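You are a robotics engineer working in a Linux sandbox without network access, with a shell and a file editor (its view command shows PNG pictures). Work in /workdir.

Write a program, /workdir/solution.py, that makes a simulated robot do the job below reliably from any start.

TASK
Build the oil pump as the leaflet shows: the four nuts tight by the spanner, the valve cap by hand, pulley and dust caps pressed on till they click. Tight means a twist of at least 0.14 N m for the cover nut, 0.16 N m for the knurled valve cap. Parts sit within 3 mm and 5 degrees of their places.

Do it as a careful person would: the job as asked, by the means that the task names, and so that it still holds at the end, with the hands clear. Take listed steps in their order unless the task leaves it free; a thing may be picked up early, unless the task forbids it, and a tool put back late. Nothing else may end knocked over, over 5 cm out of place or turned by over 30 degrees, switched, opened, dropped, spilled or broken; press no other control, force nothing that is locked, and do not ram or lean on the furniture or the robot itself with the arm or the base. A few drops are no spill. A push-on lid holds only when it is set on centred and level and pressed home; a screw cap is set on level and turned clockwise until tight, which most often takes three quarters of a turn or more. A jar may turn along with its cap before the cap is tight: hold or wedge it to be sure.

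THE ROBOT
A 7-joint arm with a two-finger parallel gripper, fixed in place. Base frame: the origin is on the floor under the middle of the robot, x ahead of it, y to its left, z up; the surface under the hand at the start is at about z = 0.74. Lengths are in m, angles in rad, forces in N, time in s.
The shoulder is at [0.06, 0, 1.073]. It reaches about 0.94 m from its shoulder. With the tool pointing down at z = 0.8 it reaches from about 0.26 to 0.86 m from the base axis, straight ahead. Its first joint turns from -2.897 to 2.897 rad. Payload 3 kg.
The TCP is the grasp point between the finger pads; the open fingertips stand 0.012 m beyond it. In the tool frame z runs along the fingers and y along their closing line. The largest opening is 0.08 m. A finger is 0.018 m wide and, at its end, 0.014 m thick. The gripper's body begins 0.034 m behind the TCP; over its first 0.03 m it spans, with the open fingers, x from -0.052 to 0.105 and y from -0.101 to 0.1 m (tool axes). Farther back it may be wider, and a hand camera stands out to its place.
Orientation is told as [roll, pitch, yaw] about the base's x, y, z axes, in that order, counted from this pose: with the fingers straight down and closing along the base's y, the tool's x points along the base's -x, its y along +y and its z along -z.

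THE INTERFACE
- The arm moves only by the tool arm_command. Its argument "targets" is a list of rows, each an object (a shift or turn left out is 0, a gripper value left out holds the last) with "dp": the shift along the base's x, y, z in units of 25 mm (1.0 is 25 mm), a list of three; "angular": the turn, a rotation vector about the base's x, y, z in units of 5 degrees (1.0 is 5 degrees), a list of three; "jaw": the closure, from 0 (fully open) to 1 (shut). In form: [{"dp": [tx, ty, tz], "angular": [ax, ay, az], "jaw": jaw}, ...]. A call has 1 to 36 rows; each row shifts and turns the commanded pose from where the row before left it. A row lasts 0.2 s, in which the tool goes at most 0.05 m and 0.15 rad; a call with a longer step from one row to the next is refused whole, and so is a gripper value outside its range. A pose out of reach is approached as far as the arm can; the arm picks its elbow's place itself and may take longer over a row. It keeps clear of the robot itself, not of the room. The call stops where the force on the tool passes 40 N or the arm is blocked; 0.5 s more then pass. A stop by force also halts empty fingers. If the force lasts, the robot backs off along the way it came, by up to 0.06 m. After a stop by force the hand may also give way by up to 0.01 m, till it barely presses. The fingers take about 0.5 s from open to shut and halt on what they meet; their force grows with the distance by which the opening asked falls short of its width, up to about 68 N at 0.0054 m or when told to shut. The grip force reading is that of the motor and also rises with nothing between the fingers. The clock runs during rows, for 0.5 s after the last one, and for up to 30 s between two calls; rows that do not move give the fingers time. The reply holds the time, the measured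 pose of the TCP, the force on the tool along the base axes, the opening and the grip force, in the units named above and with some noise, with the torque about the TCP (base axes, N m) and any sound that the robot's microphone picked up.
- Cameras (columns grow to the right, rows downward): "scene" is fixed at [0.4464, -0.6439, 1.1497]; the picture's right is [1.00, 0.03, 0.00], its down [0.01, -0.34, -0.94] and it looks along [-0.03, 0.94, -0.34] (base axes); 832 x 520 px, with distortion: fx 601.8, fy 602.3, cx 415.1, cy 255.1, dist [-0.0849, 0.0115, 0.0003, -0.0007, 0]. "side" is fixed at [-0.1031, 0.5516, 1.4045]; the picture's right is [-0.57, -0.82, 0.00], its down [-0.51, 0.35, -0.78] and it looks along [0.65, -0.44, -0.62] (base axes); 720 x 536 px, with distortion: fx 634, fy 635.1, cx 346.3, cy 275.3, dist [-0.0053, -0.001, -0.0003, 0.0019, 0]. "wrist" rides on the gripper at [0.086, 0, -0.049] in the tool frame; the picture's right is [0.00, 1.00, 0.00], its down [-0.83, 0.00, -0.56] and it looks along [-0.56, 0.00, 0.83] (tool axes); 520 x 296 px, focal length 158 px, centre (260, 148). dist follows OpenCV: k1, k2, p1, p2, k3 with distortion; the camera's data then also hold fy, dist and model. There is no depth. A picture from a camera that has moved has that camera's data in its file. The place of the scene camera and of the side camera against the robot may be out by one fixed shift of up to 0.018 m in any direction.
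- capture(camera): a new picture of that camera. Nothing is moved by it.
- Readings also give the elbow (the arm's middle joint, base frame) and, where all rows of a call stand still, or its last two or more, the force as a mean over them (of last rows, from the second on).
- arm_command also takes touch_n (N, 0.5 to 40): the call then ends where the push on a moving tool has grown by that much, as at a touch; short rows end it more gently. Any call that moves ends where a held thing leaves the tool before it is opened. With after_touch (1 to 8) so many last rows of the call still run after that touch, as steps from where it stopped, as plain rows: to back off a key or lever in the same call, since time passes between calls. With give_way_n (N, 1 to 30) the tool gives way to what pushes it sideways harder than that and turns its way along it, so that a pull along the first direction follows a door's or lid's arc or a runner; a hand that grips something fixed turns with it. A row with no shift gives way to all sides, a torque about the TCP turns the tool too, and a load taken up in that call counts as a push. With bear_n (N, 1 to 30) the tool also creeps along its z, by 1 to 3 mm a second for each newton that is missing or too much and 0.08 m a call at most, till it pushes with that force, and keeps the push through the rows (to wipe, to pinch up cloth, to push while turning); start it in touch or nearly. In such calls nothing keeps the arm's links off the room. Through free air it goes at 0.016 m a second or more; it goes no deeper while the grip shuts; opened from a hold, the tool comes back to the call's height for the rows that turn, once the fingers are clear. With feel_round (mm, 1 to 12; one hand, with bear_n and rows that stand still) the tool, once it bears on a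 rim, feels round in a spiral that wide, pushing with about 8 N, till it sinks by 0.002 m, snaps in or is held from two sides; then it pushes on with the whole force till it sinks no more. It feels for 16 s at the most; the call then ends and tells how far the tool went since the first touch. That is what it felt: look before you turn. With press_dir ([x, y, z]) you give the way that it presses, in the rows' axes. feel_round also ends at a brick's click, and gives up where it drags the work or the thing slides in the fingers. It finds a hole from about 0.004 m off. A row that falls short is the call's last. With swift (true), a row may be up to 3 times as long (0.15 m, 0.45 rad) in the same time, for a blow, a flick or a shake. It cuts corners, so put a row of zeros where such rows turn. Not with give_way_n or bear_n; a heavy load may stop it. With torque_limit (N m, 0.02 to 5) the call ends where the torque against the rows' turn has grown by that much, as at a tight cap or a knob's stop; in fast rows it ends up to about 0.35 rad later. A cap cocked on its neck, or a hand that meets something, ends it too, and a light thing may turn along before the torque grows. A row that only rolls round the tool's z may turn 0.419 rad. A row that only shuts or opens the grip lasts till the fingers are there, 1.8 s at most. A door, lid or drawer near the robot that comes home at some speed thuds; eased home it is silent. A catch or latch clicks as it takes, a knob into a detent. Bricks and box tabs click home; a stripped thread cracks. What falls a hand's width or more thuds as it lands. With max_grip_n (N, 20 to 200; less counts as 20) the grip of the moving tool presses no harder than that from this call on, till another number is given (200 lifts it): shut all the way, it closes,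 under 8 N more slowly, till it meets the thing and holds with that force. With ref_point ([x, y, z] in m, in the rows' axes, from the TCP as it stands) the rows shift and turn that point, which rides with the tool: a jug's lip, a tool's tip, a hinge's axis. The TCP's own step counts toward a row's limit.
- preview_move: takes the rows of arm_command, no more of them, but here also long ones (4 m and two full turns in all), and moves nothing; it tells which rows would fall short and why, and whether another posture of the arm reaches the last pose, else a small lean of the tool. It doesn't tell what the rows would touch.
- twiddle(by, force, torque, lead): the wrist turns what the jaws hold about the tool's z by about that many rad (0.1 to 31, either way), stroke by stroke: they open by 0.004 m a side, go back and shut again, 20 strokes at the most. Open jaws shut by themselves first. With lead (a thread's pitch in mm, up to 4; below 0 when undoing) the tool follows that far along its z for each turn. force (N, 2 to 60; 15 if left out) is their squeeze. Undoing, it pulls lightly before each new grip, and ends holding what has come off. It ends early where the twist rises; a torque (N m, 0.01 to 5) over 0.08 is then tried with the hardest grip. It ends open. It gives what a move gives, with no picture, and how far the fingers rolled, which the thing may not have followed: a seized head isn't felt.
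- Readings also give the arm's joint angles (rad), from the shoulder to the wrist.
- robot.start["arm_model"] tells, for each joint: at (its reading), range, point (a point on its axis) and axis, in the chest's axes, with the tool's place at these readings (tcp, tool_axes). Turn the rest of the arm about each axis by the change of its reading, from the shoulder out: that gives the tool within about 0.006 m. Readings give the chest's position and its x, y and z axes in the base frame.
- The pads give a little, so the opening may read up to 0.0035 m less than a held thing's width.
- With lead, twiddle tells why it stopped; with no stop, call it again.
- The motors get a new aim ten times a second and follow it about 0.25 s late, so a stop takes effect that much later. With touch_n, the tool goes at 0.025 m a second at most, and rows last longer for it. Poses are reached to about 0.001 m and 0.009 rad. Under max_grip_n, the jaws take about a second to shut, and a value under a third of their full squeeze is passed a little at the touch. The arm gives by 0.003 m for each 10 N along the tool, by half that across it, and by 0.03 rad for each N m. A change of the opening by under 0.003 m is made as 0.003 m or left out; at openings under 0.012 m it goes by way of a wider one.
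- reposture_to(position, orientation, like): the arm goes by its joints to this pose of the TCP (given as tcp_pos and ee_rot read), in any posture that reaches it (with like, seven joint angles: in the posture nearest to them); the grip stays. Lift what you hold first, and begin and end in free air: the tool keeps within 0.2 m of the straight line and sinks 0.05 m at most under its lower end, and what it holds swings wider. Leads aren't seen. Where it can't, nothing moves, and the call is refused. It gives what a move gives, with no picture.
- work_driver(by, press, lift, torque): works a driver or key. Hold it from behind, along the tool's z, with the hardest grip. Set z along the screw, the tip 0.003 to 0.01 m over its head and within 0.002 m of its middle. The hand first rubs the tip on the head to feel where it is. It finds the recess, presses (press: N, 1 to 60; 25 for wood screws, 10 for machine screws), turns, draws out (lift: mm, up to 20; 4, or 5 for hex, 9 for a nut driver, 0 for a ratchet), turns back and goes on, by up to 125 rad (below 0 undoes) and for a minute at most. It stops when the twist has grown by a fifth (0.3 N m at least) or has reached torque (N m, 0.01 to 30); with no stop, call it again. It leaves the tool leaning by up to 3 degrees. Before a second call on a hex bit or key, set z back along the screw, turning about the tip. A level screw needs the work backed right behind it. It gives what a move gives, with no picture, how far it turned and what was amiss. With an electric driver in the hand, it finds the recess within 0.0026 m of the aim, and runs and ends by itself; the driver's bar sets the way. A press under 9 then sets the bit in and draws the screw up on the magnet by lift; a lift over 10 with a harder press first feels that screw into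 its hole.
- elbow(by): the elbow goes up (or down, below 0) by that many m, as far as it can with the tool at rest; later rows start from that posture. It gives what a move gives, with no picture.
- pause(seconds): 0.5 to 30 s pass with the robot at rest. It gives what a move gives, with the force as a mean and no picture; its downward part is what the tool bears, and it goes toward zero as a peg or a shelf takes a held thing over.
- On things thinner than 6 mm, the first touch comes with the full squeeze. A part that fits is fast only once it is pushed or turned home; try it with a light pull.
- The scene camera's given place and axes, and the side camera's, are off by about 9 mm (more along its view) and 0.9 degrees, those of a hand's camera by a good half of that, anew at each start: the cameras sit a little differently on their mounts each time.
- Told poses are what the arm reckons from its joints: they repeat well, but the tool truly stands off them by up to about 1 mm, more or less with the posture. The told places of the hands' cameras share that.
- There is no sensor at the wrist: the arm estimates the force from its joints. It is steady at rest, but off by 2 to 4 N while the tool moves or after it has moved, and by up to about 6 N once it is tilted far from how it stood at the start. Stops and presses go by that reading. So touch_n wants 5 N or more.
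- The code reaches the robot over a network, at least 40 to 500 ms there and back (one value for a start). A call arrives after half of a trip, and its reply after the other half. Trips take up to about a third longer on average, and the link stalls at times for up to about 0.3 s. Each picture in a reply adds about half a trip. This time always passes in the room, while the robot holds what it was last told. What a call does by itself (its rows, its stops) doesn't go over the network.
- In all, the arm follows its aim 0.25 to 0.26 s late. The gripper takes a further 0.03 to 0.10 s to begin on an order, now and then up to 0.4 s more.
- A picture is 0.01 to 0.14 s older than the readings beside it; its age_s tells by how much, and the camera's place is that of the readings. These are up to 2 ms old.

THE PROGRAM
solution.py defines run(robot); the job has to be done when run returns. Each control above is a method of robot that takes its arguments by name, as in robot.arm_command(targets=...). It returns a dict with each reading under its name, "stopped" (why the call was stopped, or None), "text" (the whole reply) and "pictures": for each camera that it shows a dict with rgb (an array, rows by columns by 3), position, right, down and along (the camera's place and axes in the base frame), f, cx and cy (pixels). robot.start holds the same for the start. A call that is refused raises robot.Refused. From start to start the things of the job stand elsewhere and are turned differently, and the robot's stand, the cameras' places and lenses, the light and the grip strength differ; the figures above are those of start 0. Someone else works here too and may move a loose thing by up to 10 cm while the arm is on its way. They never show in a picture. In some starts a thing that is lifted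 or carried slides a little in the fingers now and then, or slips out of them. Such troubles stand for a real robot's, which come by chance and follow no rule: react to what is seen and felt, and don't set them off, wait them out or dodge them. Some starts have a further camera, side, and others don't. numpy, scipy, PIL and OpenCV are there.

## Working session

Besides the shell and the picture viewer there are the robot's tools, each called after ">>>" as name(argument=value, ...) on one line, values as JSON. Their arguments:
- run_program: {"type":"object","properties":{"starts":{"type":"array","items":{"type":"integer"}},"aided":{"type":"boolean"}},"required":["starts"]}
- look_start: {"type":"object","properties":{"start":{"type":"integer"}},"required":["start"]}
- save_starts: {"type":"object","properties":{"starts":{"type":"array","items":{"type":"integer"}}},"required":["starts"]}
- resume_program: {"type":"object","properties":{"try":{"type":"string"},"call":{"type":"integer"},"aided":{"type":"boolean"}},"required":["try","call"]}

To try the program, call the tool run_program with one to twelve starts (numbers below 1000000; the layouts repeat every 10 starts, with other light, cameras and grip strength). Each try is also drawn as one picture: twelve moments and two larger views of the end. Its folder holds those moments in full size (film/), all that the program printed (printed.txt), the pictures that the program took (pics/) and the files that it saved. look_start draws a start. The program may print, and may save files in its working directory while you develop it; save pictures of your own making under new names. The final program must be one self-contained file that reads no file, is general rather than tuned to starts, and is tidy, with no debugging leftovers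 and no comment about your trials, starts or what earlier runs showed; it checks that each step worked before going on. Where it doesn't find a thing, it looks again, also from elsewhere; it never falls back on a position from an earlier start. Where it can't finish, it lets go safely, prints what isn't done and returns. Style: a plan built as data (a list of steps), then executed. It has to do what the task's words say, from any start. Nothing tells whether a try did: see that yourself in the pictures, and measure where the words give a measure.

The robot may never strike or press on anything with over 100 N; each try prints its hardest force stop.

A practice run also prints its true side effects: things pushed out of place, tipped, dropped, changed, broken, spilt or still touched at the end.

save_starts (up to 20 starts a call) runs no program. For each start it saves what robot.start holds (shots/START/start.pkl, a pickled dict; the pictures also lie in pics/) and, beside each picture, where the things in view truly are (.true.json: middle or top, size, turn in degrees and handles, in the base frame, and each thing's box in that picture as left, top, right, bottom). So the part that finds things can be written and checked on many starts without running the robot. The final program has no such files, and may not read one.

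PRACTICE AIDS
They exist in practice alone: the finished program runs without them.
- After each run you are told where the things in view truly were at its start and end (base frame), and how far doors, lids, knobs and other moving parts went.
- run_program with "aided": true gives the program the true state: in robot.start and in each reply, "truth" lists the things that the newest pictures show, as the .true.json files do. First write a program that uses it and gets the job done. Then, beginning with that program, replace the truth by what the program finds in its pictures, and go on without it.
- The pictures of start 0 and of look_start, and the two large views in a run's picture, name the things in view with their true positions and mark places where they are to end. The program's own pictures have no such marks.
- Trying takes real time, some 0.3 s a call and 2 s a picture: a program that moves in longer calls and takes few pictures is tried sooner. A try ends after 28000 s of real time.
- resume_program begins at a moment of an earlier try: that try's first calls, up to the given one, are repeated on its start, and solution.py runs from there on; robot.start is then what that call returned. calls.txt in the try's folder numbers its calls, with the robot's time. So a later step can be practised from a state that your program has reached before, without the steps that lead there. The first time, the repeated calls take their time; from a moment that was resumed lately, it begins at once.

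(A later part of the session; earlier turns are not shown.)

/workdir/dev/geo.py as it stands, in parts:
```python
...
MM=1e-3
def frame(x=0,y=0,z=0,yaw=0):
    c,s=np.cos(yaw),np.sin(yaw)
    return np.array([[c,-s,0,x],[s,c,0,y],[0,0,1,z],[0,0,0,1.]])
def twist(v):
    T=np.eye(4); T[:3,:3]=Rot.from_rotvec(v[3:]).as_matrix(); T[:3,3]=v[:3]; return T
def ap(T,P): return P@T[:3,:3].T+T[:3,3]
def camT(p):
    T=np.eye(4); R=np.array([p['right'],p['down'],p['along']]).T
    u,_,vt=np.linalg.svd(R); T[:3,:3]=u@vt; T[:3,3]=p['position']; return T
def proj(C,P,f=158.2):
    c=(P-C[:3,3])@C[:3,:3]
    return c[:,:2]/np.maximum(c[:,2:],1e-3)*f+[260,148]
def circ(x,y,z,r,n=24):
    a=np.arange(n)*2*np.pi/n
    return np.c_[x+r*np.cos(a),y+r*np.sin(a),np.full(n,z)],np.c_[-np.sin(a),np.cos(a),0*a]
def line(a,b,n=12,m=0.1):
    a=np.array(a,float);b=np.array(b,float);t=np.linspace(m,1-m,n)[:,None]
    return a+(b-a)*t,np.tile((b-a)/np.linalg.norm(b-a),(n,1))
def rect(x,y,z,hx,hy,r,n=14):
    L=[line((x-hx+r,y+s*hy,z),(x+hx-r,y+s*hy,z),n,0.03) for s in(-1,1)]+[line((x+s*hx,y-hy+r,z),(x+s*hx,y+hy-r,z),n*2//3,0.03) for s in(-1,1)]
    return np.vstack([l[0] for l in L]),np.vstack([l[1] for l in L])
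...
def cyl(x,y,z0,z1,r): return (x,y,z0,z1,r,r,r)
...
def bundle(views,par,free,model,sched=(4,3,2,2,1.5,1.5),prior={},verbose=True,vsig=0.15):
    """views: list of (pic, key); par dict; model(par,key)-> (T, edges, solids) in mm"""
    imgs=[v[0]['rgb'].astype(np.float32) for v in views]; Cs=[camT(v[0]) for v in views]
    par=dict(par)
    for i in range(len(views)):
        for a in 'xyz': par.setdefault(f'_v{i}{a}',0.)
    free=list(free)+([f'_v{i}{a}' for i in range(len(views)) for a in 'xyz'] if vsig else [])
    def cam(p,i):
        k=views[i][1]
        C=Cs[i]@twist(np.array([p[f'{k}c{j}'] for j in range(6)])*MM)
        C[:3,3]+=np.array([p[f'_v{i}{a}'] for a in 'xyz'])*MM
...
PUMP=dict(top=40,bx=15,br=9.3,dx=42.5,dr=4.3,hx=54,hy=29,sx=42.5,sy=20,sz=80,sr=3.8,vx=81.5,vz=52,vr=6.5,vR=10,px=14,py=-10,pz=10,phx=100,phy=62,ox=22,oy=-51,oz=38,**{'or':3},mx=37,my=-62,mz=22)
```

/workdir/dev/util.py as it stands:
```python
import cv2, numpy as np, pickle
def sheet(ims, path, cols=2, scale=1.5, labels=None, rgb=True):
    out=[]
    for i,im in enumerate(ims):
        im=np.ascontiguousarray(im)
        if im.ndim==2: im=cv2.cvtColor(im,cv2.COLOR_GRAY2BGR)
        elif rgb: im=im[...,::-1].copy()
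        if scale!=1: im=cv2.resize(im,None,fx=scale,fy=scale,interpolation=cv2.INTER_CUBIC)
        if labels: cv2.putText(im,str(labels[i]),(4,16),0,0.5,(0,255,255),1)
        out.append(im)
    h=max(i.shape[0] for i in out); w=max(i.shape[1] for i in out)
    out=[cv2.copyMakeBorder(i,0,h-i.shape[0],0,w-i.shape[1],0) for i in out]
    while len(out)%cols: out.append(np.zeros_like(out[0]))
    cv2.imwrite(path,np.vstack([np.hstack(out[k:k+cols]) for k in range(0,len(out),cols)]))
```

View /workdir/v/a.png

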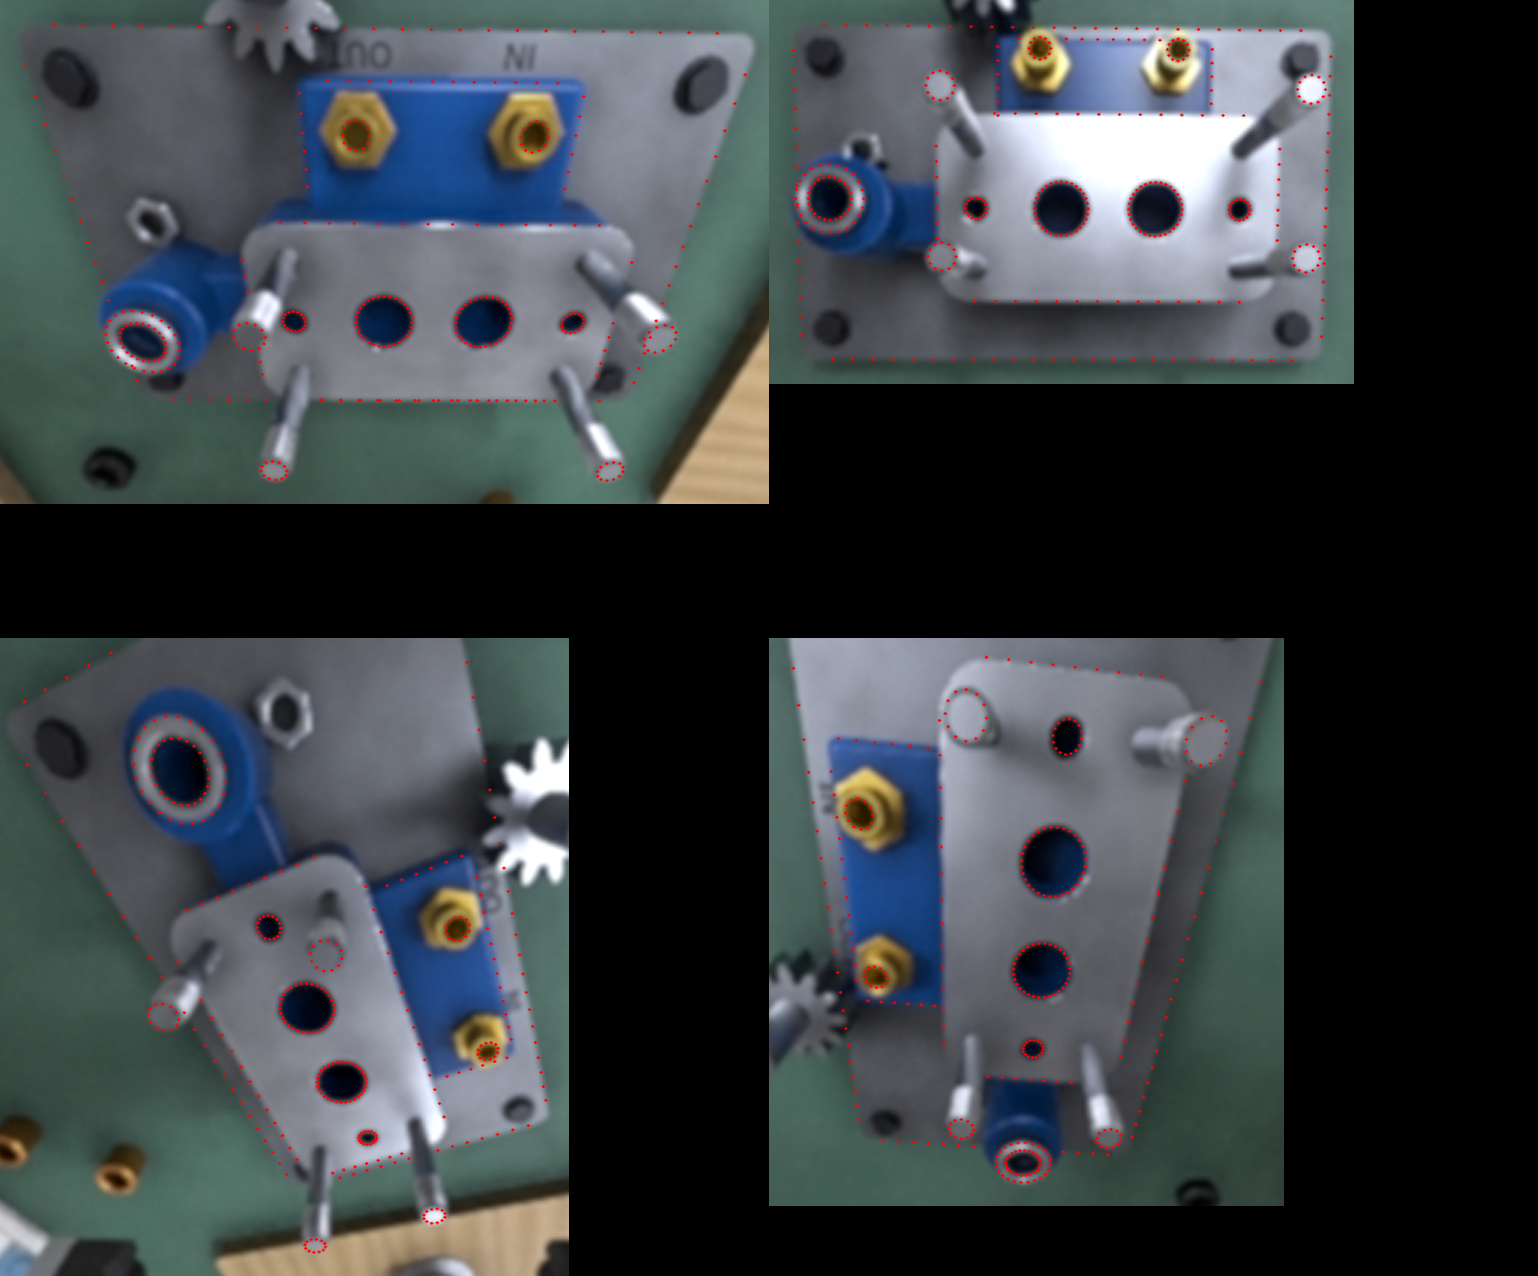

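```bash
cd /workdir; cat > solution.py <<'EOF'
import numpy as np, pickle, time, os, sys
from scipy.spatial.transform import Rotation as Rot
def run(robot):
    st={'r':robot.start}
    log=[]
    def cmd(rows,**k):
        st['r']=r=robot.arm_command(targets=rows,**k); return r
    def move(p,rpy,jaw=None):
        r=st['r']
        p0=np.array(r['tcp_pos']); Ra=Rot.from_euler('xyz',r['ee_rot']); Rb=Rot.from_euler('xyz',rpy)
        d=np.array(p)-p0; w=(Rb*Ra.inv()).as_rotvec()
        n=int(max(1,np.ceil(np.linalg.norm(d)/0.045),np.ceil(np.linalg.norm(w)/0.14)))
        row={'dp':list(d/n/0.025),'angular':list(w/n/np.radians(5))}
        if jaw is not None: row['jaw']=jaw
        r=cmd([row]*n+[{}]*2)
        if r['stopped']: print(r['text'])
    def pr(tag):
        r=st['r']; print(tag,r['t'],r['tcp_pos'],r['ee_rot'],r['contact_force'],r.get('mean force'),r['gripper_width'],r['finger_force'],r['stopped'])
    def snap(tag):
        r=robot.capture(camera='wrist')
        log.append((tag,st['r'],r['pictures']['wrist']))
    move([0.48,0.13,0.9],[0,0,0]); pr('arr')
    for i in range(3): cmd([{}]); pr('still')
    for d in (0.2,0.2,0.2,-0.2,-0.2,-0.2,1,-1): cmd([{'dp':[d/25,0,0]}]); pr(f'dx{d}')
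    for d in (0.2,0.2,-0.2,-0.2): cmd([{'dp':[0,d/25,0]}]); pr(f'dy{d}')
    for d in (3,3,3,-3,-3,-3): cmd([{'angular':[d/87.27,0,d/87.27]}]); pr(f'rxz{d}')
    for j in (0.5,0.75,0.9,1.0,0.0): cmd([{'jaw':j}]); pr(f'jaw{j}'); snap(f'jaw{j}')
    def around(tag,x,y,z,yaws,back=0.06,pitch=0):
        for a in yaws:
            move([x+back*np.cos(a),y+back*np.sin(a),z],[0,pitch,a]); snap(tag)
    around('pump',0.4847,0.1454,0.86,(-1.5,-0.7,0,0.7,1.5,2.3),back=0.04)
    move([0.48,0.14,0.9],[0,0,1])
    around('long',0.404,0.104,0.85,(0.8,0,-0.8),back=0.03)
    move([0.40,0.14,0.87],[0,0,0])
    around('short',0.325,0.126,0.83,(0.8,1.6),back=0.05)
    around('piston',0.359,0.238,0.80,(1.6,0.8,0),back=0.04)
    move([0.40,0.3,0.87],[0,0,0])
    around('chamber',0.353,0.446,0.82,(-0.1,0.7,1.5),back=0.05)
    around('gasket',0.452,0.436,0.82,(1.5,0.7,-0.1),back=0.05)
    around('cover',0.557,0.426,0.82,(-0.1,0.7,1.5),back=0.05)
    around('pulley',0.495,0.345,0.81,(1.5,0.7,-0.1),back=0.04)
    move([0.55,0.3,0.88],[0,0,0])
    around('bush',0.61,0.187,0.80,(0,),back=0.03)
    move([0.60,0.1,0.86],[0,0,0])
    around('seal',0.582,-0.002,0.79,(0,-0.8),back=0.04)
    move([0.60,-0.1,0.84],[0,0,0])
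    around('cap',0.565,-0.137,0.80,(-0.6,0,0.8),back=0.04)
    around('spring',0.51,-0.141,0.80,(0.8,0),back=0.03)
    around('nut',0.411,-0.15,0.815,(0,0.8),back=0.05)
    around('ring',0.42,-0.245,0.80,(0.8,0,-0.8),back=0.06)
    around('mid',0.49,-0.237,0.84,(-1.5,0,1.5),back=0.05)
    around('open',0.565,-0.23,0.80,(0.8,0,-0.8),back=0.06)
    pickle.dump(log,open('log.pkl','wb'))
EOF
```

```text
(no output)
```

>>> run_program(starts=[0])

```text
start 0: the program ran to its end; ended at 146 s after 128 calls; force stops 0; side effects: none; picture: runs/005_start0/film.png
truly, at the start (base frame, m): bronze bush middle [0.61, 0.187, 0.749], turned 179.0 degrees; dowel pin middle [0.356, -0.103, 0.765], turned -85.0 degrees; bronze bush middle [0.646, 0.154, 0.749], turned -109.0 degrees; dowel pin middle [0.361, -0.155, 0.765], turned -85.0 degrees; shaft seal middle [0.582, -0.002, 0.745], turned -87.0 degrees; gear chamber middle [0.353, 0.446, 0.764], turned -96.0 degrees; copper gasket middle [0.452, 0.436, 0.767], turned -96.0 degrees; pump cover middle [0.557, 0.426, 0.764], turned -96.0 degrees; long-shaft gear middle [0.404, 0.104, 0.779], turned -151.0 degrees; short-shaft gear middle [0.325, 0.126, 0.763], turned 132.0 degrees; valve piston middle [0.359, 0.238, 0.748], turned -173.0 degrees; valve spring middle [0.51, -0.141, 0.765], turned -85.0 degrees; cover nut middle [0.406, -0.099, 0.759], turned -85.0 degrees; cover nut middle [0.411, -0.15, 0.759], turned -85.0 degrees; cover nut middle [0.462, 0.058, 0.755], turned 43.0 degrees; cover nut middle [0.46, -0.146, 0.759], turned -85.0 degrees
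truly, at the end (base frame, m): bronze bush middle [0.61, 0.187, 0.749], turned 179.0 degrees; dowel pin middle [0.356, -0.103, 0.765], turned -85.0 degrees; bronze bush middle [0.646, 0.154, 0.749], turned -109.0 degrees; dowel pin middle [0.361, -0.155, 0.765], turned -85.0 degrees; shaft seal middle [0.582, -0.002, 0.745], turned -87.0 degrees; gear chamber middle [0.353, 0.446, 0.764], turned -96.0 degrees; copper gasket middle [0.452, 0.436, 0.767], turned -96.0 degrees; pump cover middle [0.557, 0.426, 0.764], turned -96.0 degrees; long-shaft gear middle [0.404, 0.104, 0.779], turned -151.0 degrees; short-shaft gear middle [0.325, 0.126, 0.763], turned 132.0 degrees; valve piston middle [0.359, 0.238, 0.748], turned -173.0 degrees; valve spring middle [0.51, -0.141, 0.765], turned -85.0 degrees; cover nut middle [0.406, -0.099, 0.759], turned -85.0 degrees; cover nut middle [0.411, -0.15, 0.759], turned -85.0 degrees; cover nut middle [0.462, 0.058, 0.755], turned 43.0 degrees; cover nut middle [0.46, -0.146, 0.759], turned -85.0 degrees
08, 0.8997] [0.0, 0.0, 0.0] [0.0, -0.2, 1.4] [0.24, 0.6, 1.12] 0.08 0.0 None
still 3.7 [0.4797, 0.1307, 0.8998] [0.0, 0.0, 0.0] [0.2, -0.3, 1.5] [0.11, -0.16, 1.4] 0.08 0.0 None
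still 4.5 [0.4797, 0.1307, 0.8998] [0.0, 0.0, 0.0] [0.2, -0.3, 1.4] [0.12, -0.15, 1.38] 0.08 0.0 None
still 5.4 [0.4797, 0.1307, 0.8998] [0.0, 0.0, 0.0] [0.1, -0.2, 1.3] [0.11, -0.14, 1.36] 0.08 0.1 None
dx0.2 6.2 [0.4797, 0.1307, 0.8998] [0.0, 0.0, 0.0] [0.2, -0.1, 1.4] None 0.08 0.1 None
dx0.2 7.1 [0.4797, 0.1307, 0.8998] [0.0, 0.0, 0.0] [0.2, -0.2, 1.4] None 0.08 0.1 None
dx0.2 7.9 [0.4808, 0.1305, 0.9] [0.0, 0.0, 0.0] [0.1, -0.5, 1.4] None 0.08 0.0 None
dx-0.2 8.8 [0.4808, 0.1305, 0.9] [0.0, 0.0, 0.0] [0.1, -0.4, 1.5] None 0.08 0.1 None
dx-0.2 9.6 [0.4798, 0.1302, 0.9] [0.0, 0.0, 0.0] [0.4, -0.4, 1.6] None 0.08 0.0 None
dx-0.2 10.5 [0.4799, 0.1303, 0.8999] [0.0, 0.0, 0.0] [0.5, -0.4, 1.5] None 0.08 0.0 None
dx1 11.3 [0.481, 0.1305, 0.8997] [0.0, 0.0, 0.0] [-0.5, -0.2, 1.4] None 0.08 0.1 None
dx-1 12.2 [0.4799, 0.1305, 0.8999] [0.0, 0.0, 0.0] [0.2, -0.4, 1.7] None 0.08 0.1 None
dy0.2 13.0 [0.4799, 0.1305, 0.8997] [0.0, 0.0, 0.0] [0.3, -0.3, 1.6] None 0.08 0.1 None
dy0.2 13.9 [0.4799, 0.1305, 0.8998] [0.0, 0.0, 0.0] [0.2, -0.3, 1.6] None 0.08 0.0 None
dy-0.2 14.7 [0.4799, 0.1305, 0.8998] [0.0, 0.0, 0.0] [0.3, -0.3, 1.7] None 0.08 0.1 None
dy-0.2 15.6 [0.4799, 0.1305, 0.8998] [0.0, 0.0, 0.0] [0.3, -0.3, 1.6] None 0.08 0.1 None
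rxz3 16.5 [0.4799, 0.1305, 0.8998] [0.0, 0.0, 0.0] [0.2, -0.2, 1.5] None 0.08 0.0 None
rxz3 17.3 [0.4799, 0.1305, 0.8998] [0.007, 0.0, 0.005] [0.4, -0.2, 0.9] None 0.08 0.1 None
rxz3 18.2 [0.4799, 0.1306, 0.8996] [0.005, 0.0, 0.005] [0.2, -0.4, 0.8] None 0.08 0.1 None
rxz-3 19.0 [0.4799, 0.1306, 0.8997] [0.005, 0.0, 0.005] [0.3, -0.4, 0.8] None 0.08 0.1 None
rxz-3 19.9 [0.4799, 0.1306, 0.8997] [0.005, 0.0, 0.005] [0.4, -0.4, 0.7] None 0.08 0.0 None
rxz-3 20.8 [0.4799, 0.1306, 0.8996] [0.0, 0.0, 0.0] [-0.5, -0.7, 1.2] None 0.08 0.0 None
jaw0.5 21.8 [0.4799, 0.1305, 0.8997] [0.0, 0.0, 0.0] [-0.4, -0.4, 1.4] [-0.41, -0.53, 1.42] 0.04 0.1 None
jaw0.75 23.1 [0.4799, 0.1305, 0.8997] [0.0, 0.0, 0.0] [-0.5, -0.5, 1.6] [-0.39, -0.55, 1.45] 0.02 0.0 None
jaw0.9 24.3 [0.4799, 0.1305, 0.8997] [0.0, 0.0, 0.0] [-0.4, -0.6, 1.6] [-0.37, -0.53, 1.46] 0.008 0.0 None
jaw1.0 25.6 [0.4799, 0.1305, 0.8997] [0.0, 0.0, 0.0] [-0.3, -0.5, 1.5] [-0.39, -0.53, 1.45] 0.0 51.5 None
jaw0.0 27.1 [0.4799, 0.1305, 0.8997] [0.0, 0.0, 0.0] [-0.4, -0.6, 1.5] [-0.41, -0.55, 1.46] 0.08 0.0 None
```

```bash
cd /workdir; cat > dev/crops.py <<'EOF'
from geo import *
L=pickle.load(open('runs/005_start0/log.pkl','rb'))
par=pickle.load(open('dev/par0.pkl','rb'))
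E=twist(np.array([par[f'Ac{j}'] for j in range(6)])*MM)
pos=dict(long=(0.404,0.104,0.785,42),short=(0.325,0.126,0.765,30),piston=(0.359,0.238,0.748,16),pulley=(0.495,0.345,0.765,32),bush=(0.61,0.187,0.749,18),seal=(0.582,-0.002,0.745,18),cap=(0.565,-0.137,0.762,22),spring=(0.51,-0.141,0.765,18),nut=(0.411,-0.15,0.76,14),ring=(0.42,-0.245,0.77,24),open=(0.565,-0.23,0.77,24))
ims=[];lab=[]
for tag,r,p in L:
    if tag in pos:
        C=camT(p)@E; X=np.array(pos[tag][:3]); d=X-C[:3,3]; D=np.linalg.norm(d); d/=D
        rt=C[:3,0]-d*(C[:3,0]@d); rt/=np.linalg.norm(rt); dn=np.cross(d,rt)
        g=np.linspace(-1,1,220)*pos[tag][3]*MM
        P=X-g[None,:,None]*rt-g[:,None,None]*dn
        uv=(proj(C,P.reshape(-1,3)).reshape(220,220,2)-0.5).astype(np.float32)
        ims.append(cv2.remap(p['rgb'],uv[...,0],uv[...,1],cv2.INTER_CUBIC)); lab.append(tag)
sheet(ims,'v/a.png',cols=7,scale=1,labels=lab)
EOF
python3 dev/crops.py
```

```text
(no output)
```

View /workdir/v/a.png

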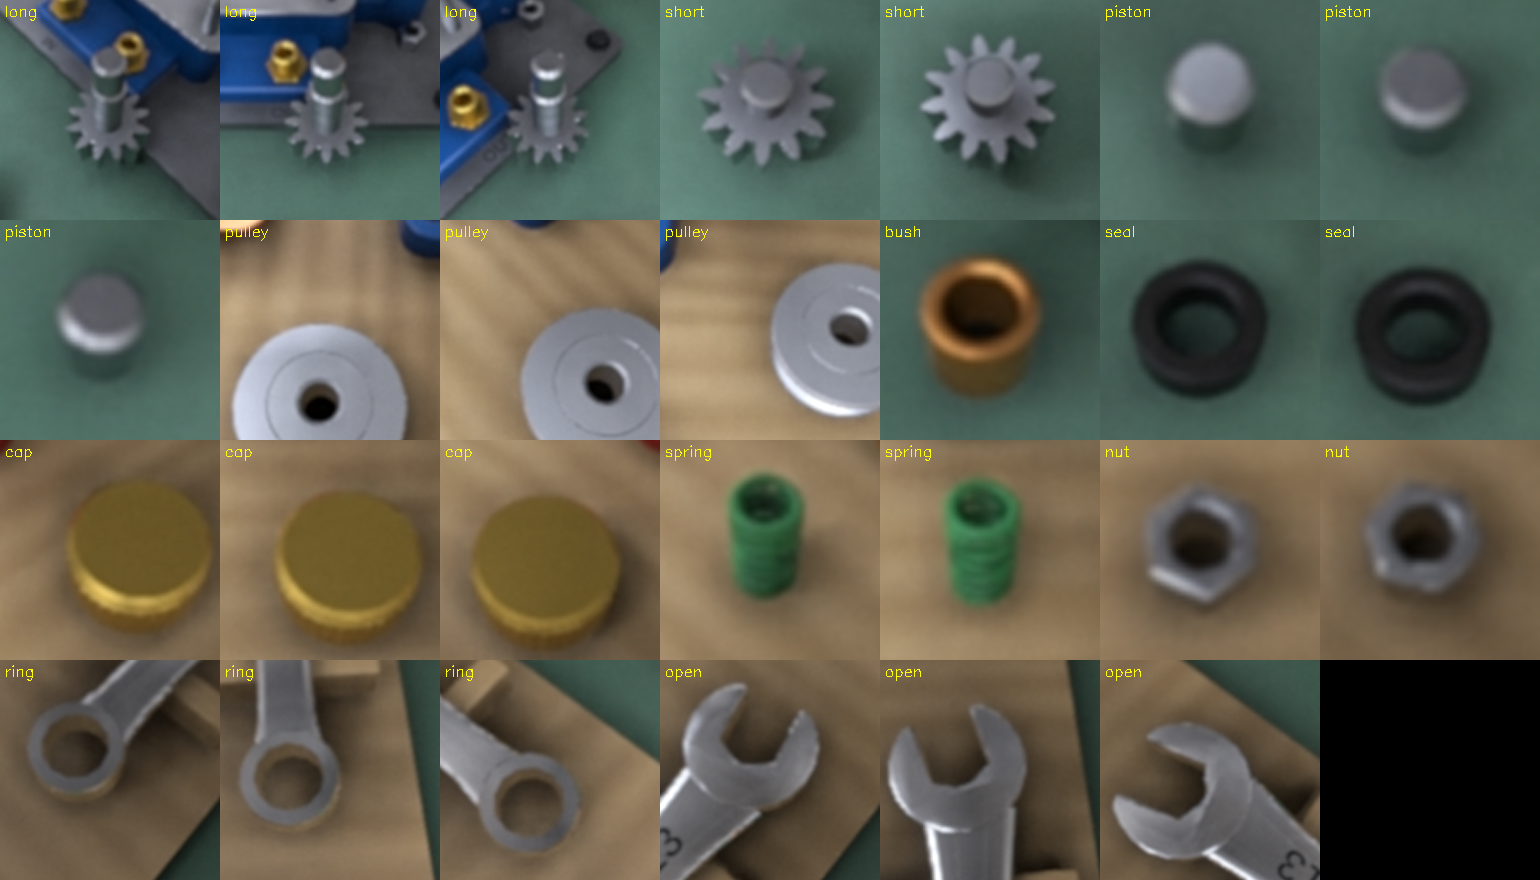

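```bash
cd /workdir; sed -i "s/imgs=\[v\[0\]\['rgb'\].astype(np.float32) for v in views\]/imgs=[(v[0]['rgb'].astype(np.float32)\/128)**GAM*(128\/GAM) for v in views]/; s/^PIX=/GAM=1.0\nPIX=/" dev/geo.py; cat > dev/ba1.py <<'EOF'
from geo import *
import geo
L=pickle.load(open('runs/004_start0/log.pkl','rb'))[1:9]+[l for l in pickle.load(open('runs/005_start0/log.pkl','rb')) if l[0] in('pump',)]
for gam,pix in ((1,0.5),(1.6,0.5),(2.2,0.5),(2.2,0.0)):
    geo.GAM=gam; geo.PIX=np.float32(pix)
    par={k:v for k,v in pickle.load(open('dev/par0.pkl','rb')).items() if k[0]!='_'}
    par['f']=158.2
    views=[(l[2],'A') for l in L]
    print(gam,pix)
    par,draw,cams=bundle(views,par,[k for k in par if k not in('top','f')],pump_model,prior={k:2 for k in PUMP},sched=(3,2,2,1.5,1.5,1.5))
    if (gam,pix)==(2.2,0.5): pickle.dump(par,open('dev/par1.pkl','wb'))
EOF
python3 dev/ba1.py
```

```text
1 0.5
rms 0.242 n 4546
bx=14.99(0.04)  br=8.56(0.02)  dx=41.99(0.07)  dr=3.48(0.03)  hx=54.20(0.09)  hy=29.38(0.05)  sx=41.94(0.07)  sy=18.99(0.04)  sz=82.98(0.11)  sr=3.20(0.02)  vx=81.71(0.12)  vz=52.91(0.11)  vr=6.11(0.04)  vR=9.68(0.04)  px=14.01(0.08)  py=-10.05(0.04)  pz=9.93(0.17)  phx=100.20(0.15)  phy=62.22(0.10)  ox=21.91(0.06)  oy=-50.26(0.09)  oz=38.20(0.16)  or=3.45(0.04)  mx=37.69(0.09)  my=-61.84(0.11)  mz=21.67(0.22)  Ac0=0.37(0.10)  Ac1=1.73(0.17)  Ac2=3.77(0.28)  Ac3=-2.83(0.57)  Ac4=8.82(0.76)  Ac5=-2.72(1.07)  Ax=484.74(0.06)  Ay=145.52(0.05)  Az=740.49(0.24)  Aa=-1572.29(1.24)
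view shifts rms [0.06 0.09 0.07]
1.6 0.5
rms 0.211 n 4547
bx=14.98(0.03)  br=8.89(0.02)  dx=41.95(0.07)  dr=3.83(0.03)  hx=54.08(0.09)  hy=29.24(0.05)  sx=41.87(0.07)  sy=18.97(0.04)  sz=83.07(0.10)  sr=3.05(0.02)  vx=81.65(0.12)  vz=52.98(0.10)  vr=6.44(0.04)  vR=9.50(0.04)  px=14.04(0.10)  py=-10.02(0.05)  pz=10.04(0.18)  phx=100.03(0.15)  phy=62.07(0.10)  ox=21.93(0.06)  oy=-50.24(0.09)  oz=38.21(0.15)  or=3.62(0.03)  mx=37.74(0.09)  my=-61.82(0.11)  mz=21.79(0.22)  Ac0=0.41(0.10)  Ac1=1.59(0.17)  Ac2=3.82(0.27)  Ac3=-3.67(0.57)  Ac4=8.55(0.77)  Ac5=-2.79(1.07)  Ax=484.74(0.06)  Ay=145.52(0.05)  Az=740.46(0.24)  Aa=-1572.38(1.24)
view shifts rms [0.07 0.09 0.07]
2.2 0.5
rms 0.197 n 4544
bx=14.97(0.03)  br=9.08(0.02)  dx=41.93(0.07)  dr=4.04(0.03)  hx=53.98(0.09)  hy=29.13(0.05)  sx=41.83(0.07)  sy=18.94(0.04)  sz=83.09(0.10)  sr=2.95(0.02)  vx=81.60(0.12)  vz=53.00(0.10)  vr=6.64(0.04)  vR=9.37(0.04)  px=14.07(0.13)  py=-10.01(0.06)  pz=10.11(0.20)  phx=99.91(0.16)  phy=61.93(0.11)  ox=21.94(0.06)  oy=-50.22(0.09)  oz=38.14(0.15)  or=3.73(0.03)  mx=37.77(0.10)  my=-61.80(0.12)  mz=21.87(0.24)  Ac0=0.43(0.10)  Ac1=1.51(0.17)  Ac2=3.87(0.27)  Ac3=-4.17(0.58)  Ac4=8.40(0.78)  Ac5=-2.82(1.08)  Ax=484.73(0.06)  Ay=145.52(0.05)  Az=740.46(0.24)  Aa=-1572.55(1.25)
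view shifts rms [0.07 0.08 0.06]
2.2 0.0
rms 0.198 n 4540
bx=14.98(0.03)  br=9.09(0.02)  dx=41.94(0.07)  dr=4.04(0.03)  hx=53.98(0.09)  hy=29.13(0.05)  sx=41.86(0.07)  sy=18.95(0.04)  sz=83.19(0.10)  sr=2.95(0.02)  vx=81.57(0.12)  vz=53.03(0.10)  vr=6.62(0.04)  vR=9.37(0.04)  px=14.03(0.11)  py=-10.00(0.06)  pz=10.04(0.19)  phx=99.93(0.16)  phy=61.95(0.11)  ox=21.94(0.06)  oy=-50.20(0.09)  oz=38.19(0.15)  or=3.72(0.03)  mx=37.74(0.10)  my=-61.80(0.12)  mz=21.88(0.24)  Ac0=0.55(0.10)  Ac1=1.70(0.17)  Ac2=3.65(0.27)  Ac3=-6.20(0.58)  Ac4=10.64(0.78)  Ac5=-3.35(1.08)  Ax=484.72(0.06)  Ay=145.51(0.05)  Az=740.52(0.24)  Aa=-1571.88(1.25)
view shifts rms [0.07 0.08 0.07]
```

```bash
cd /workdir; cat > dev/ba2.py <<'EOF'
from geo import *
import geo
geo.GAM=2.2
L=pickle.load(open('runs/005_start0/log.pkl','rb'))
P0=pickle.load(open('dev/par1.pkl','rb'))
cal={k:v for k,v in P0.items() if k.startswith('Ac')}
out=[]
def go(tag,pose,dims,fn,fixed=(),sched=(5,3,2,2,1.5,1.5),show=(0,),tags=None):
    par={**cal,**dims,'x':pose[0],'y':pose[1],'z':pose[2],'a':np.radians(pose[3])*1000}
    def model(p,k):
        E,S=fn(p); return frame(p['x']*MM,p['y']*MM,p['z']*MM,p['a']*MM),E,S or [cyl(0,0,-9,-8,1)]
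    views=[(l[2],'A') for l in L if l[0] in (tags or [tag])]
    print('==',tag)
    par,draw,_=bundle(views,par,[k for k in ['x','y','a']+list(dims) if k not in fixed],model,sched=sched,prior={**{k:1.5 for k in dims},'a':100},vsig=0)
    print('yaw',np.degrees(par['a']/1000))
    for i in show:
        im=draw(i,4); s=min(1,380/max(im.shape[:2])); out.append(cv2.resize(im,None,fx=s,fy=s,interpolation=cv2.INTER_AREA))
def star(z,R,r,w,W):
    E=[]
    for i in range(12):
        T=frame(yaw=i*np.pi/6)
        for s in(-1,1): 
            a,b=ap(T,np.array([[r,s*W,z],[R,s*w,z]])); E.append(line(a,b,3,0.25))
    return E
def plate(p):
    z=p['h']
    return [rect(0,0,z,p['hx'],p['hy'],9)]+[circ(s*p['sx'],t*p['sy'],z,p['sr'],16) for s in(-1,1) for t in(-1,1)]+[circ(p['dx1'],p['dy1'],z,p['dr'],16),circ(p['dx2'],p['dy2'],z,p['dr'],16)]
PL=dict(hx=54,hy=29,sx=42,sy=19,sr=5,dx1=42,dx2=-42,dy1=0,dy2=0,dr=4.4)
def arc(x,y,z,r,a0,a1,n=16):
    a=np.radians(np.linspace(a0,a1,n)); return np.c_[x+r*np.cos(a),y+r*np.sin(a),np.full(n,z)],np.c_[-np.sin(a),np.cos(a),0*a]
pock=lambda p:[arc(15,0,p['h'],p['pr'],-110,110),arc(-15,0,p['h'],p['pr'],70,290)]
if __name__=='__main__':
    go('chamber',(353,446,754,-96),dict(PL,h=20,pr=18.3),lambda p:(plate(p)+pock(p),[]))
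    go('gasket',(452,436,766,-96),dict(PL,h=2,pr=18.3),lambda p:(plate(p)+pock(p),[]))
    go('cover',(557,426,754,-96),dict(PL,h=12,bx=-15,bh=21,bR=14,br=11.3,cx=15,ch=17,cr=11,ih=13,ir=6.5),lambda p:(plate(p)+[circ(p['bx'],0,p['bh'],p['bR']),circ(p['bx'],0,p['bh'],p['br']),circ(p['cx'],0,p['ch'],p['cr']),circ(p['bx'],0,p['ih'],p['ir'])],[cyl(15,0,0,16,11)]),show=(0,1))
    go('pulley',(481,347,754,0),dict(h=16,R=22,r=5.3,m=13),lambda p:([circ(0,0,p['h'],p['R'],40),circ(0,0,p['h'],p['r'])],[]),sched=(10,6,4,2,1.5,1.5),fixed='a')
    go('long',(404,104,740,-151),dict(g=33,h=78,r=4.3,R=17.4,w=0.8,W=2),lambda p:(star(p['g'],p['R'],13,p['w'],p['W'])+[circ(0,0,p['h'],p['r'],16)],[cyl(0,0,0,78,5.5)]),fixed=('R',),sched=(2,2,1.5,1.5,1.5))
    go('short',(325,126,740,132),dict(g=33,h=46,r=5,R=17.4,w=0.8,W=2),lambda p:(star(p['g'],p['R'],13,p['w'],p['W'])+[circ(0,0,p['h'],p['r'],16)],[cyl(0,0,0,46,5.5)]),fixed=('R',),sched=(2,2,1.5,1.5,1.5))
    go('piston',(359,238,740,0),dict(h=16,r=5.7),lambda p:([circ(0,0,p['h'],p['r'])],[]),fixed='a')
    go('cap',(566,-130,754,0),dict(h=15,r=13),lambda p:([circ(0,0,p['h'],p['r'],40)],[]),fixed='a',sched=(10,6,4,2,1.5,1.5))
    go('seal',(582,-2,740,0),dict(h=8,R=11,r=6),lambda p:([circ(0,0,p['h'],p['r']),circ(0,0,p['h'],p['R'])],[]),fixed='a',sched=(2,2,1.5))
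    go('bush',(610,187,740,0),dict(h=18,R=9,r=6),lambda p:([circ(0,0,p['h'],p['r']),circ(0,0,p['h'],p['R'])],[]),fixed=('a','h'),sched=(2,2,1.5))
    def hexa(z,a): 
        V=[(a/np.cos(np.pi/6)*np.cos(t),a/np.cos(np.pi/6)*np.sin(t),z) for t in np.arange(7)*np.pi/3+np.pi/6]
        return [line(V[i],V[i+1],4,0.2) for i in range(6)]
    go('nut',(411,-150,754,-85),dict(h=11,A=6.5,r=4.2),lambda p:(hexa(p['h'],p['A'])+[circ(0,0,p['h'],p['r'])],[]),sched=(2,2,1.5))
    sheet(out,'v/a.png',cols=4,scale=1)
EOF
python3 dev/ba2.py
```

```text
== chamber
rms 0.183 n 485
x=352.39(0.04)  y=447.06(0.04)  a=-1669.61(0.82)  hx=53.84(0.12)  hy=28.77(0.07)  sx=41.89(0.07)  sy=18.95(0.05)  sr=4.70(0.03)  dx1=41.88(0.10)  dx2=-41.91(0.12)  dy1=0.01(0.08)  dy2=-0.01(0.10)  dr=4.40(0.04)  h=20.39(0.13)  pr=18.10(0.06)
yaw -95.66185092444918
== gasket
rms 0.2 n 500
x=452.00(0.04)  y=437.29(0.04)  a=-1670.08(0.82)  hx=53.95(0.11)  hy=28.96(0.06)  sx=41.97(0.07)  sy=18.96(0.05)  sr=4.61(0.03)  dx1=41.98(0.09)  dx2=-41.96(0.12)  dy1=0.02(0.08)  dy2=0.01(0.11)  dr=4.30(0.04)  h=1.95(0.13)  pr=17.95(0.06)
yaw -95.68861220396786
== cover
rms 0.221 n 685
x=556.25(0.04)  y=427.07(0.04)  a=-1669.15(0.81)  hx=53.64(0.10)  hy=28.83(0.06)  sx=41.86(0.07)  sy=18.93(0.05)  sr=4.81(0.03)  dx1=41.85(0.10)  dx2=-41.90(0.12)  dy1=-0.02(0.08)  dy2=-0.04(0.11)  dr=4.52(0.04)  h=12.49(0.15)  bx=-15.07(0.11)  bh=16.71(0.28)  bR=13.46(0.09)  br=13.46(0.09)  cx=15.07(0.12)  ch=15.65(0.31)  cr=11.70(0.08)  ih=16.23(0.31)  ir=6.28(0.07)
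yaw -95.63516929346575
== pulley
rms 0.393 n 192
x=479.62(0.29)  y=349.85(0.26)  h=14.53(0.46)  R=24.15(0.24)  r=7.25(0.24)  m=13.00(1.50)
yaw 0.0
== long
rms 0.216 n 230
x=404.12(0.09)  y=105.09(0.06)  a=-2634.85(3.51)  g=33.03(0.24)  h=77.36(0.23)  r=4.93(0.08)  w=0.82(0.13)  W=2.11(0.13)
yaw -150.9655644405527
== short
rms 0.178 n 176
x=324.57(0.06)  y=127.37(0.13)  a=2310.50(2.93)  g=33.48(0.41)  h=45.35(0.50)  r=5.98(0.10)  w=0.67(0.11)  W=2.13(0.11)
yaw 132.38215726746867
== piston
rms 0.235 n 72
x=358.92(0.12)  y=239.33(0.13)  h=14.13(0.33)  r=5.69(0.07)
yaw 0.0
== cap
rms 0.212 n 120
x=560.45(0.16)  y=-140.29(0.10)  h=18.33(0.30)  r=12.17(0.09)
yaw 0.0
== seal
rms 0.144 n 96
x=582.11(0.36)  y=-0.29(0.21)  h=8.85(0.88)  R=11.12(0.24)  r=6.44(0.64)
yaw 0.0
== bush
rms 0.479 n 48
x=608.99(0.17)  y=187.83(0.16)  R=7.65(0.16)  r=7.12(0.15)
yaw 0.0
== nut
rms 0.255 n 96
x=410.60(0.18)  y=-148.67(0.11)  a=-1371.94(63.82)  h=10.69(0.57)  A=5.39(0.11)  r=4.07(0.08)
yaw -78.60637696069884
```

View /workdir/v/a.png

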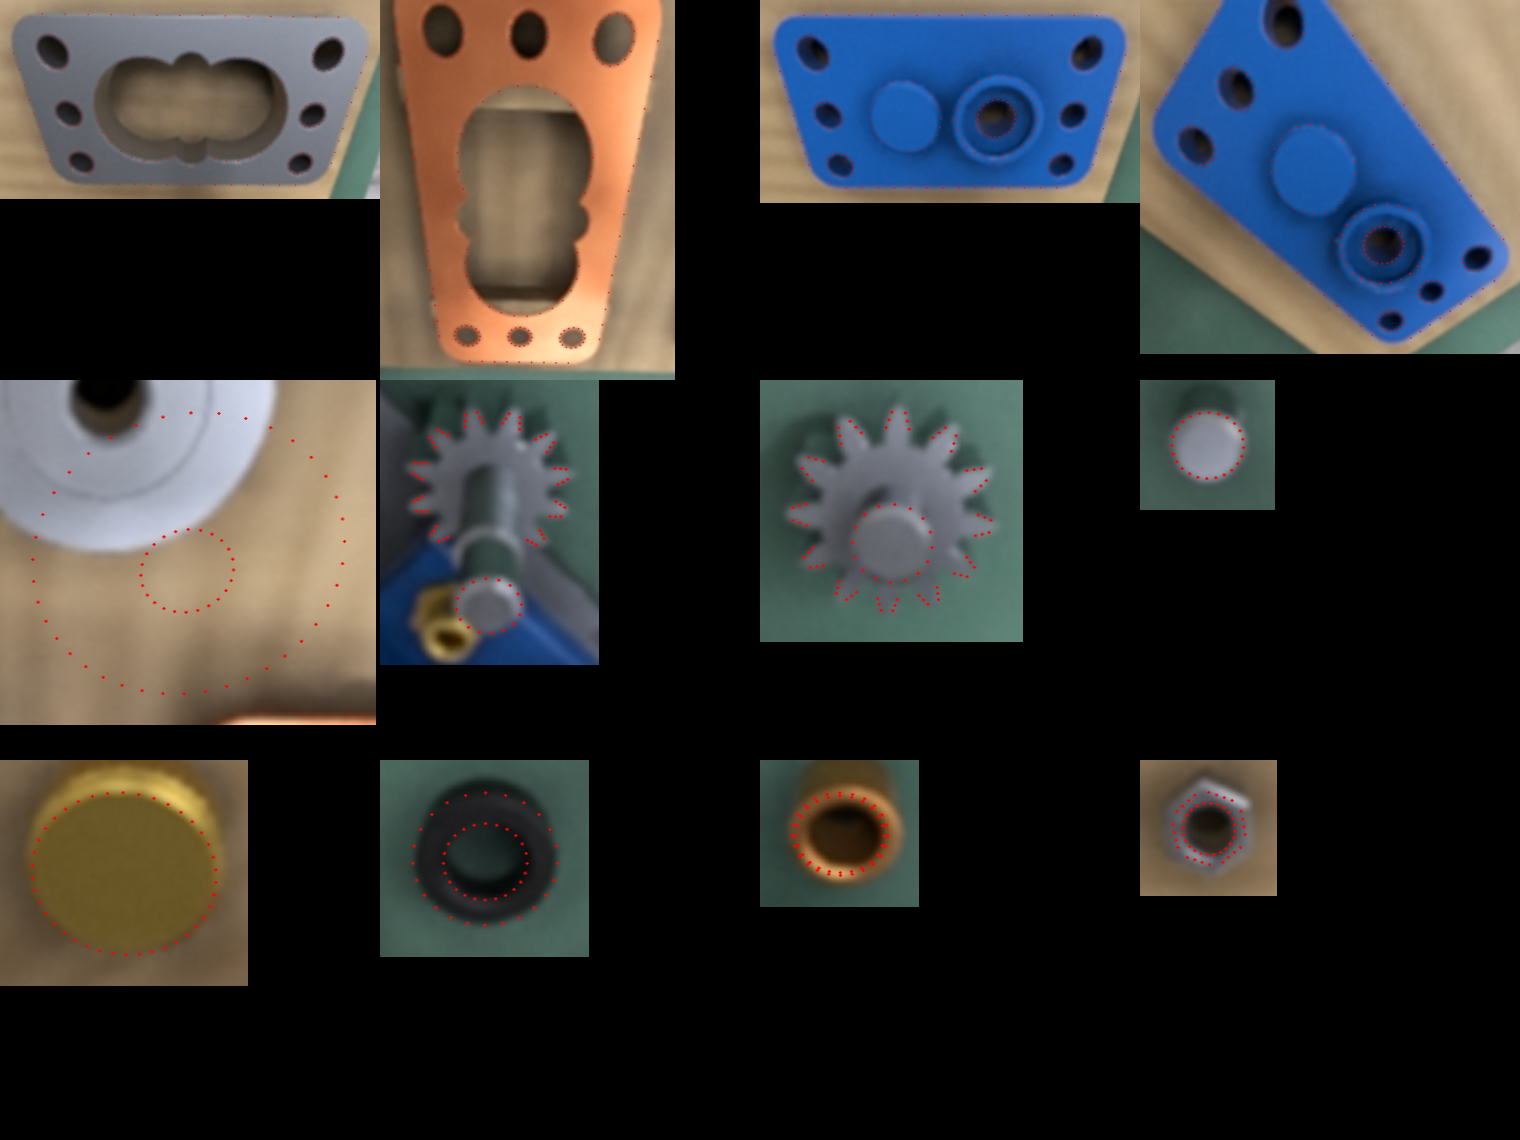

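```bash
cd /workdir
cat > dev/motion.py <<'EOF'
import numpy as np, pickle
from scipy.spatial.transform import Rotation as Rot

def frame(x=0.0, y=0.0, z=0.0, yaw=0.0):
    c, s = np.cos(yaw), np.sin(yaw)
    return np.array([[c, -s, 0, x], [s, c, 0, y], [0, 0, 1, z], [0, 0, 0, 1.0]])
def carry(T,P): return np.asarray(P,float)@T[:3,:3].T+T[:3,3]
class Arm:
    def __init__(self, robot):
        self.robot=robot; self.note(robot.start); self.aim=self.pose.copy(); self.log=[]
    def note(self, r):
        self.reply=r
        self.pose=np.eye(4); self.pose[:3,:3]=Rot.from_euler('xyz',r['ee_rot']).as_matrix(); self.pose[:3,3]=np.array(r['tcp_pos'])*1000
        self.width=r['gripper_width']*1000
        self.force=np.array(r.get('mean force',r['contact_force']))
    def show(self,tag,ref=None):
        r=self.reply; P=self.pose if ref is None else np.linalg.inv(ref)@self.pose
        extra={k:v for k,v in r.items() if k not in ('stopped','text','t','tcp_pos','ee_rot','contact_force','mean force','torque','gripper_width','finger_force','joint angles','elbow','chest position','chest axes','pictures','truth','arm_model',"joints allow a turn about the tool's z of")}
        print(f"{tag}: t={r['t']} p={P[:3,3].round(1)} rpy={Rot.from_matrix(P[:3,:3]).as_euler('xyz',degrees=True).round(1)} F={self.force.round(1)} T={r['torque']} w={self.width:.1f} g={r['finger_force']} stop={r['stopped']} {extra or ''}")
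    def go(self, *goals, width=None, step=45.0, turn=0.14, rest=0, **opt):
        rows=[]; a=self.aim
        for b in goals:
            d=b[:3,3]-a[:3,3]; w=Rot.from_matrix(b[:3,:3]@a[:3,:3].T).as_rotvec()
            n=int(max(1,np.ceil(np.linalg.norm(d)/step),np.ceil(np.linalg.norm(w)/turn)))
            rows+=[{'dp':(d/n/25).tolist(),'angular':(w/n/np.radians(5)).tolist()} for _ in range(n)]; a=b
        rows+=[{} for _ in range(rest)]
        if not rows: rows=[{}]
        if width is not None: rows[0]['jaw']=float(1-width/80)
        while rows:
            self.note(self.robot.arm_command(targets=rows[:36],**opt)); rows=rows[36:]
            if self.reply['stopped']: break
        self.aim=self.pose.copy() if self.reply['stopped'] or 'bear_n' in opt or 'give_way_n' in opt else a.copy()
        if self.reply['stopped'] and 'touch_n' not in opt: print('STOP',self.reply['stopped'])
    def shifted(self,x=0,y=0,z=0):
        T=self.aim.copy(); T[:3,3]+=(x,y,z); return T
    def at(self,z):
        T=self.aim.copy(); T[2,3]=z; return T
    def travel(self,T,z=900,**k):
        U=T.copy(); U[2,3]=z
        self.go(self.at(z),U,T,**k)
    def snap(self,tag,cam='wrist'):
        self.log.append((tag,self.reply,self.robot.capture(camera=cam)['pictures'][cam]))
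        pickle.dump(self.log,open('log.pkl','wb'))
    def call(self,name,**k):
        self.note(getattr(self.robot,name)(**k)); self.aim=self.pose.copy()
PUMP=frame(484.73,145.52,740.4,np.radians(-90.1))
def P(x,y,z,a=90): return PUMP@frame(x,y,z,np.radians(a))
EOF
cat > dev/exp.py <<'EOF'
def run(robot):
    A=Arm(robot)
    def pick(x,y,z,yaw,w,grip=20):
        A.travel(frame(x,y,z+40,np.radians(yaw)),width=w)
        A.go(A.at(z),step=20,rest=1); A.show('at')
        A.go(width=0,max_grip_n=grip); A.show('gripped')
        A.go(A.at(z+30),step=20); A.snap('held')
    for (x,y),bx in (((609.4,188.1),-15),((645.5,155.2),15)):
        pick(x,y,762.4,0,36)
        A.travel(P(bx,0,40+22+5),rest=1); A.show('hover',PUMP); A.snap('hover')
        A.go(P(bx,0,40+13),step=2,touch_n=6,rest=2); A.show('in',PUMP); print(A.reply['text'] if bx<0 else '')
        A.go(rest=2); A.show('rest',PUMP)
        A.go(width=28); A.go(A.shifted(z=25),step=15); A.snap('released')
        A.go(width=6)
        A.go(P(bx,0,40+10),step=3,touch_n=15,rest=2); A.show('press',PUMP)
        A.go(rest=2); A.show('rest',PUMP)
        A.go(A.shifted(z=20),step=15); A.show('up',PUMP); A.snap('pressed')
    for (x,y),bx in (((355.6,-101.8),-42),((360.6,-153.7),42)):
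        pick(x,y,786,0,26)
        A.travel(P(bx,0,40+42+5),rest=1); A.show('hover',PUMP); A.snap('hover')
        A.go(P(bx,0,40+20),step=3,touch_n=6,rest=2); A.show('in',PUMP)
        A.go(rest=2); A.show('rest',PUMP)
        A.go(A.shifted(z=-5),step=1,touch_n=10,rest=2); A.show('more',PUMP)
        A.go(width=16); A.go(A.shifted(z=35),step=15); A.snap('released')
EOF
cat dev/motion.py dev/exp.py > solution.py
```

```text
(no output)
```

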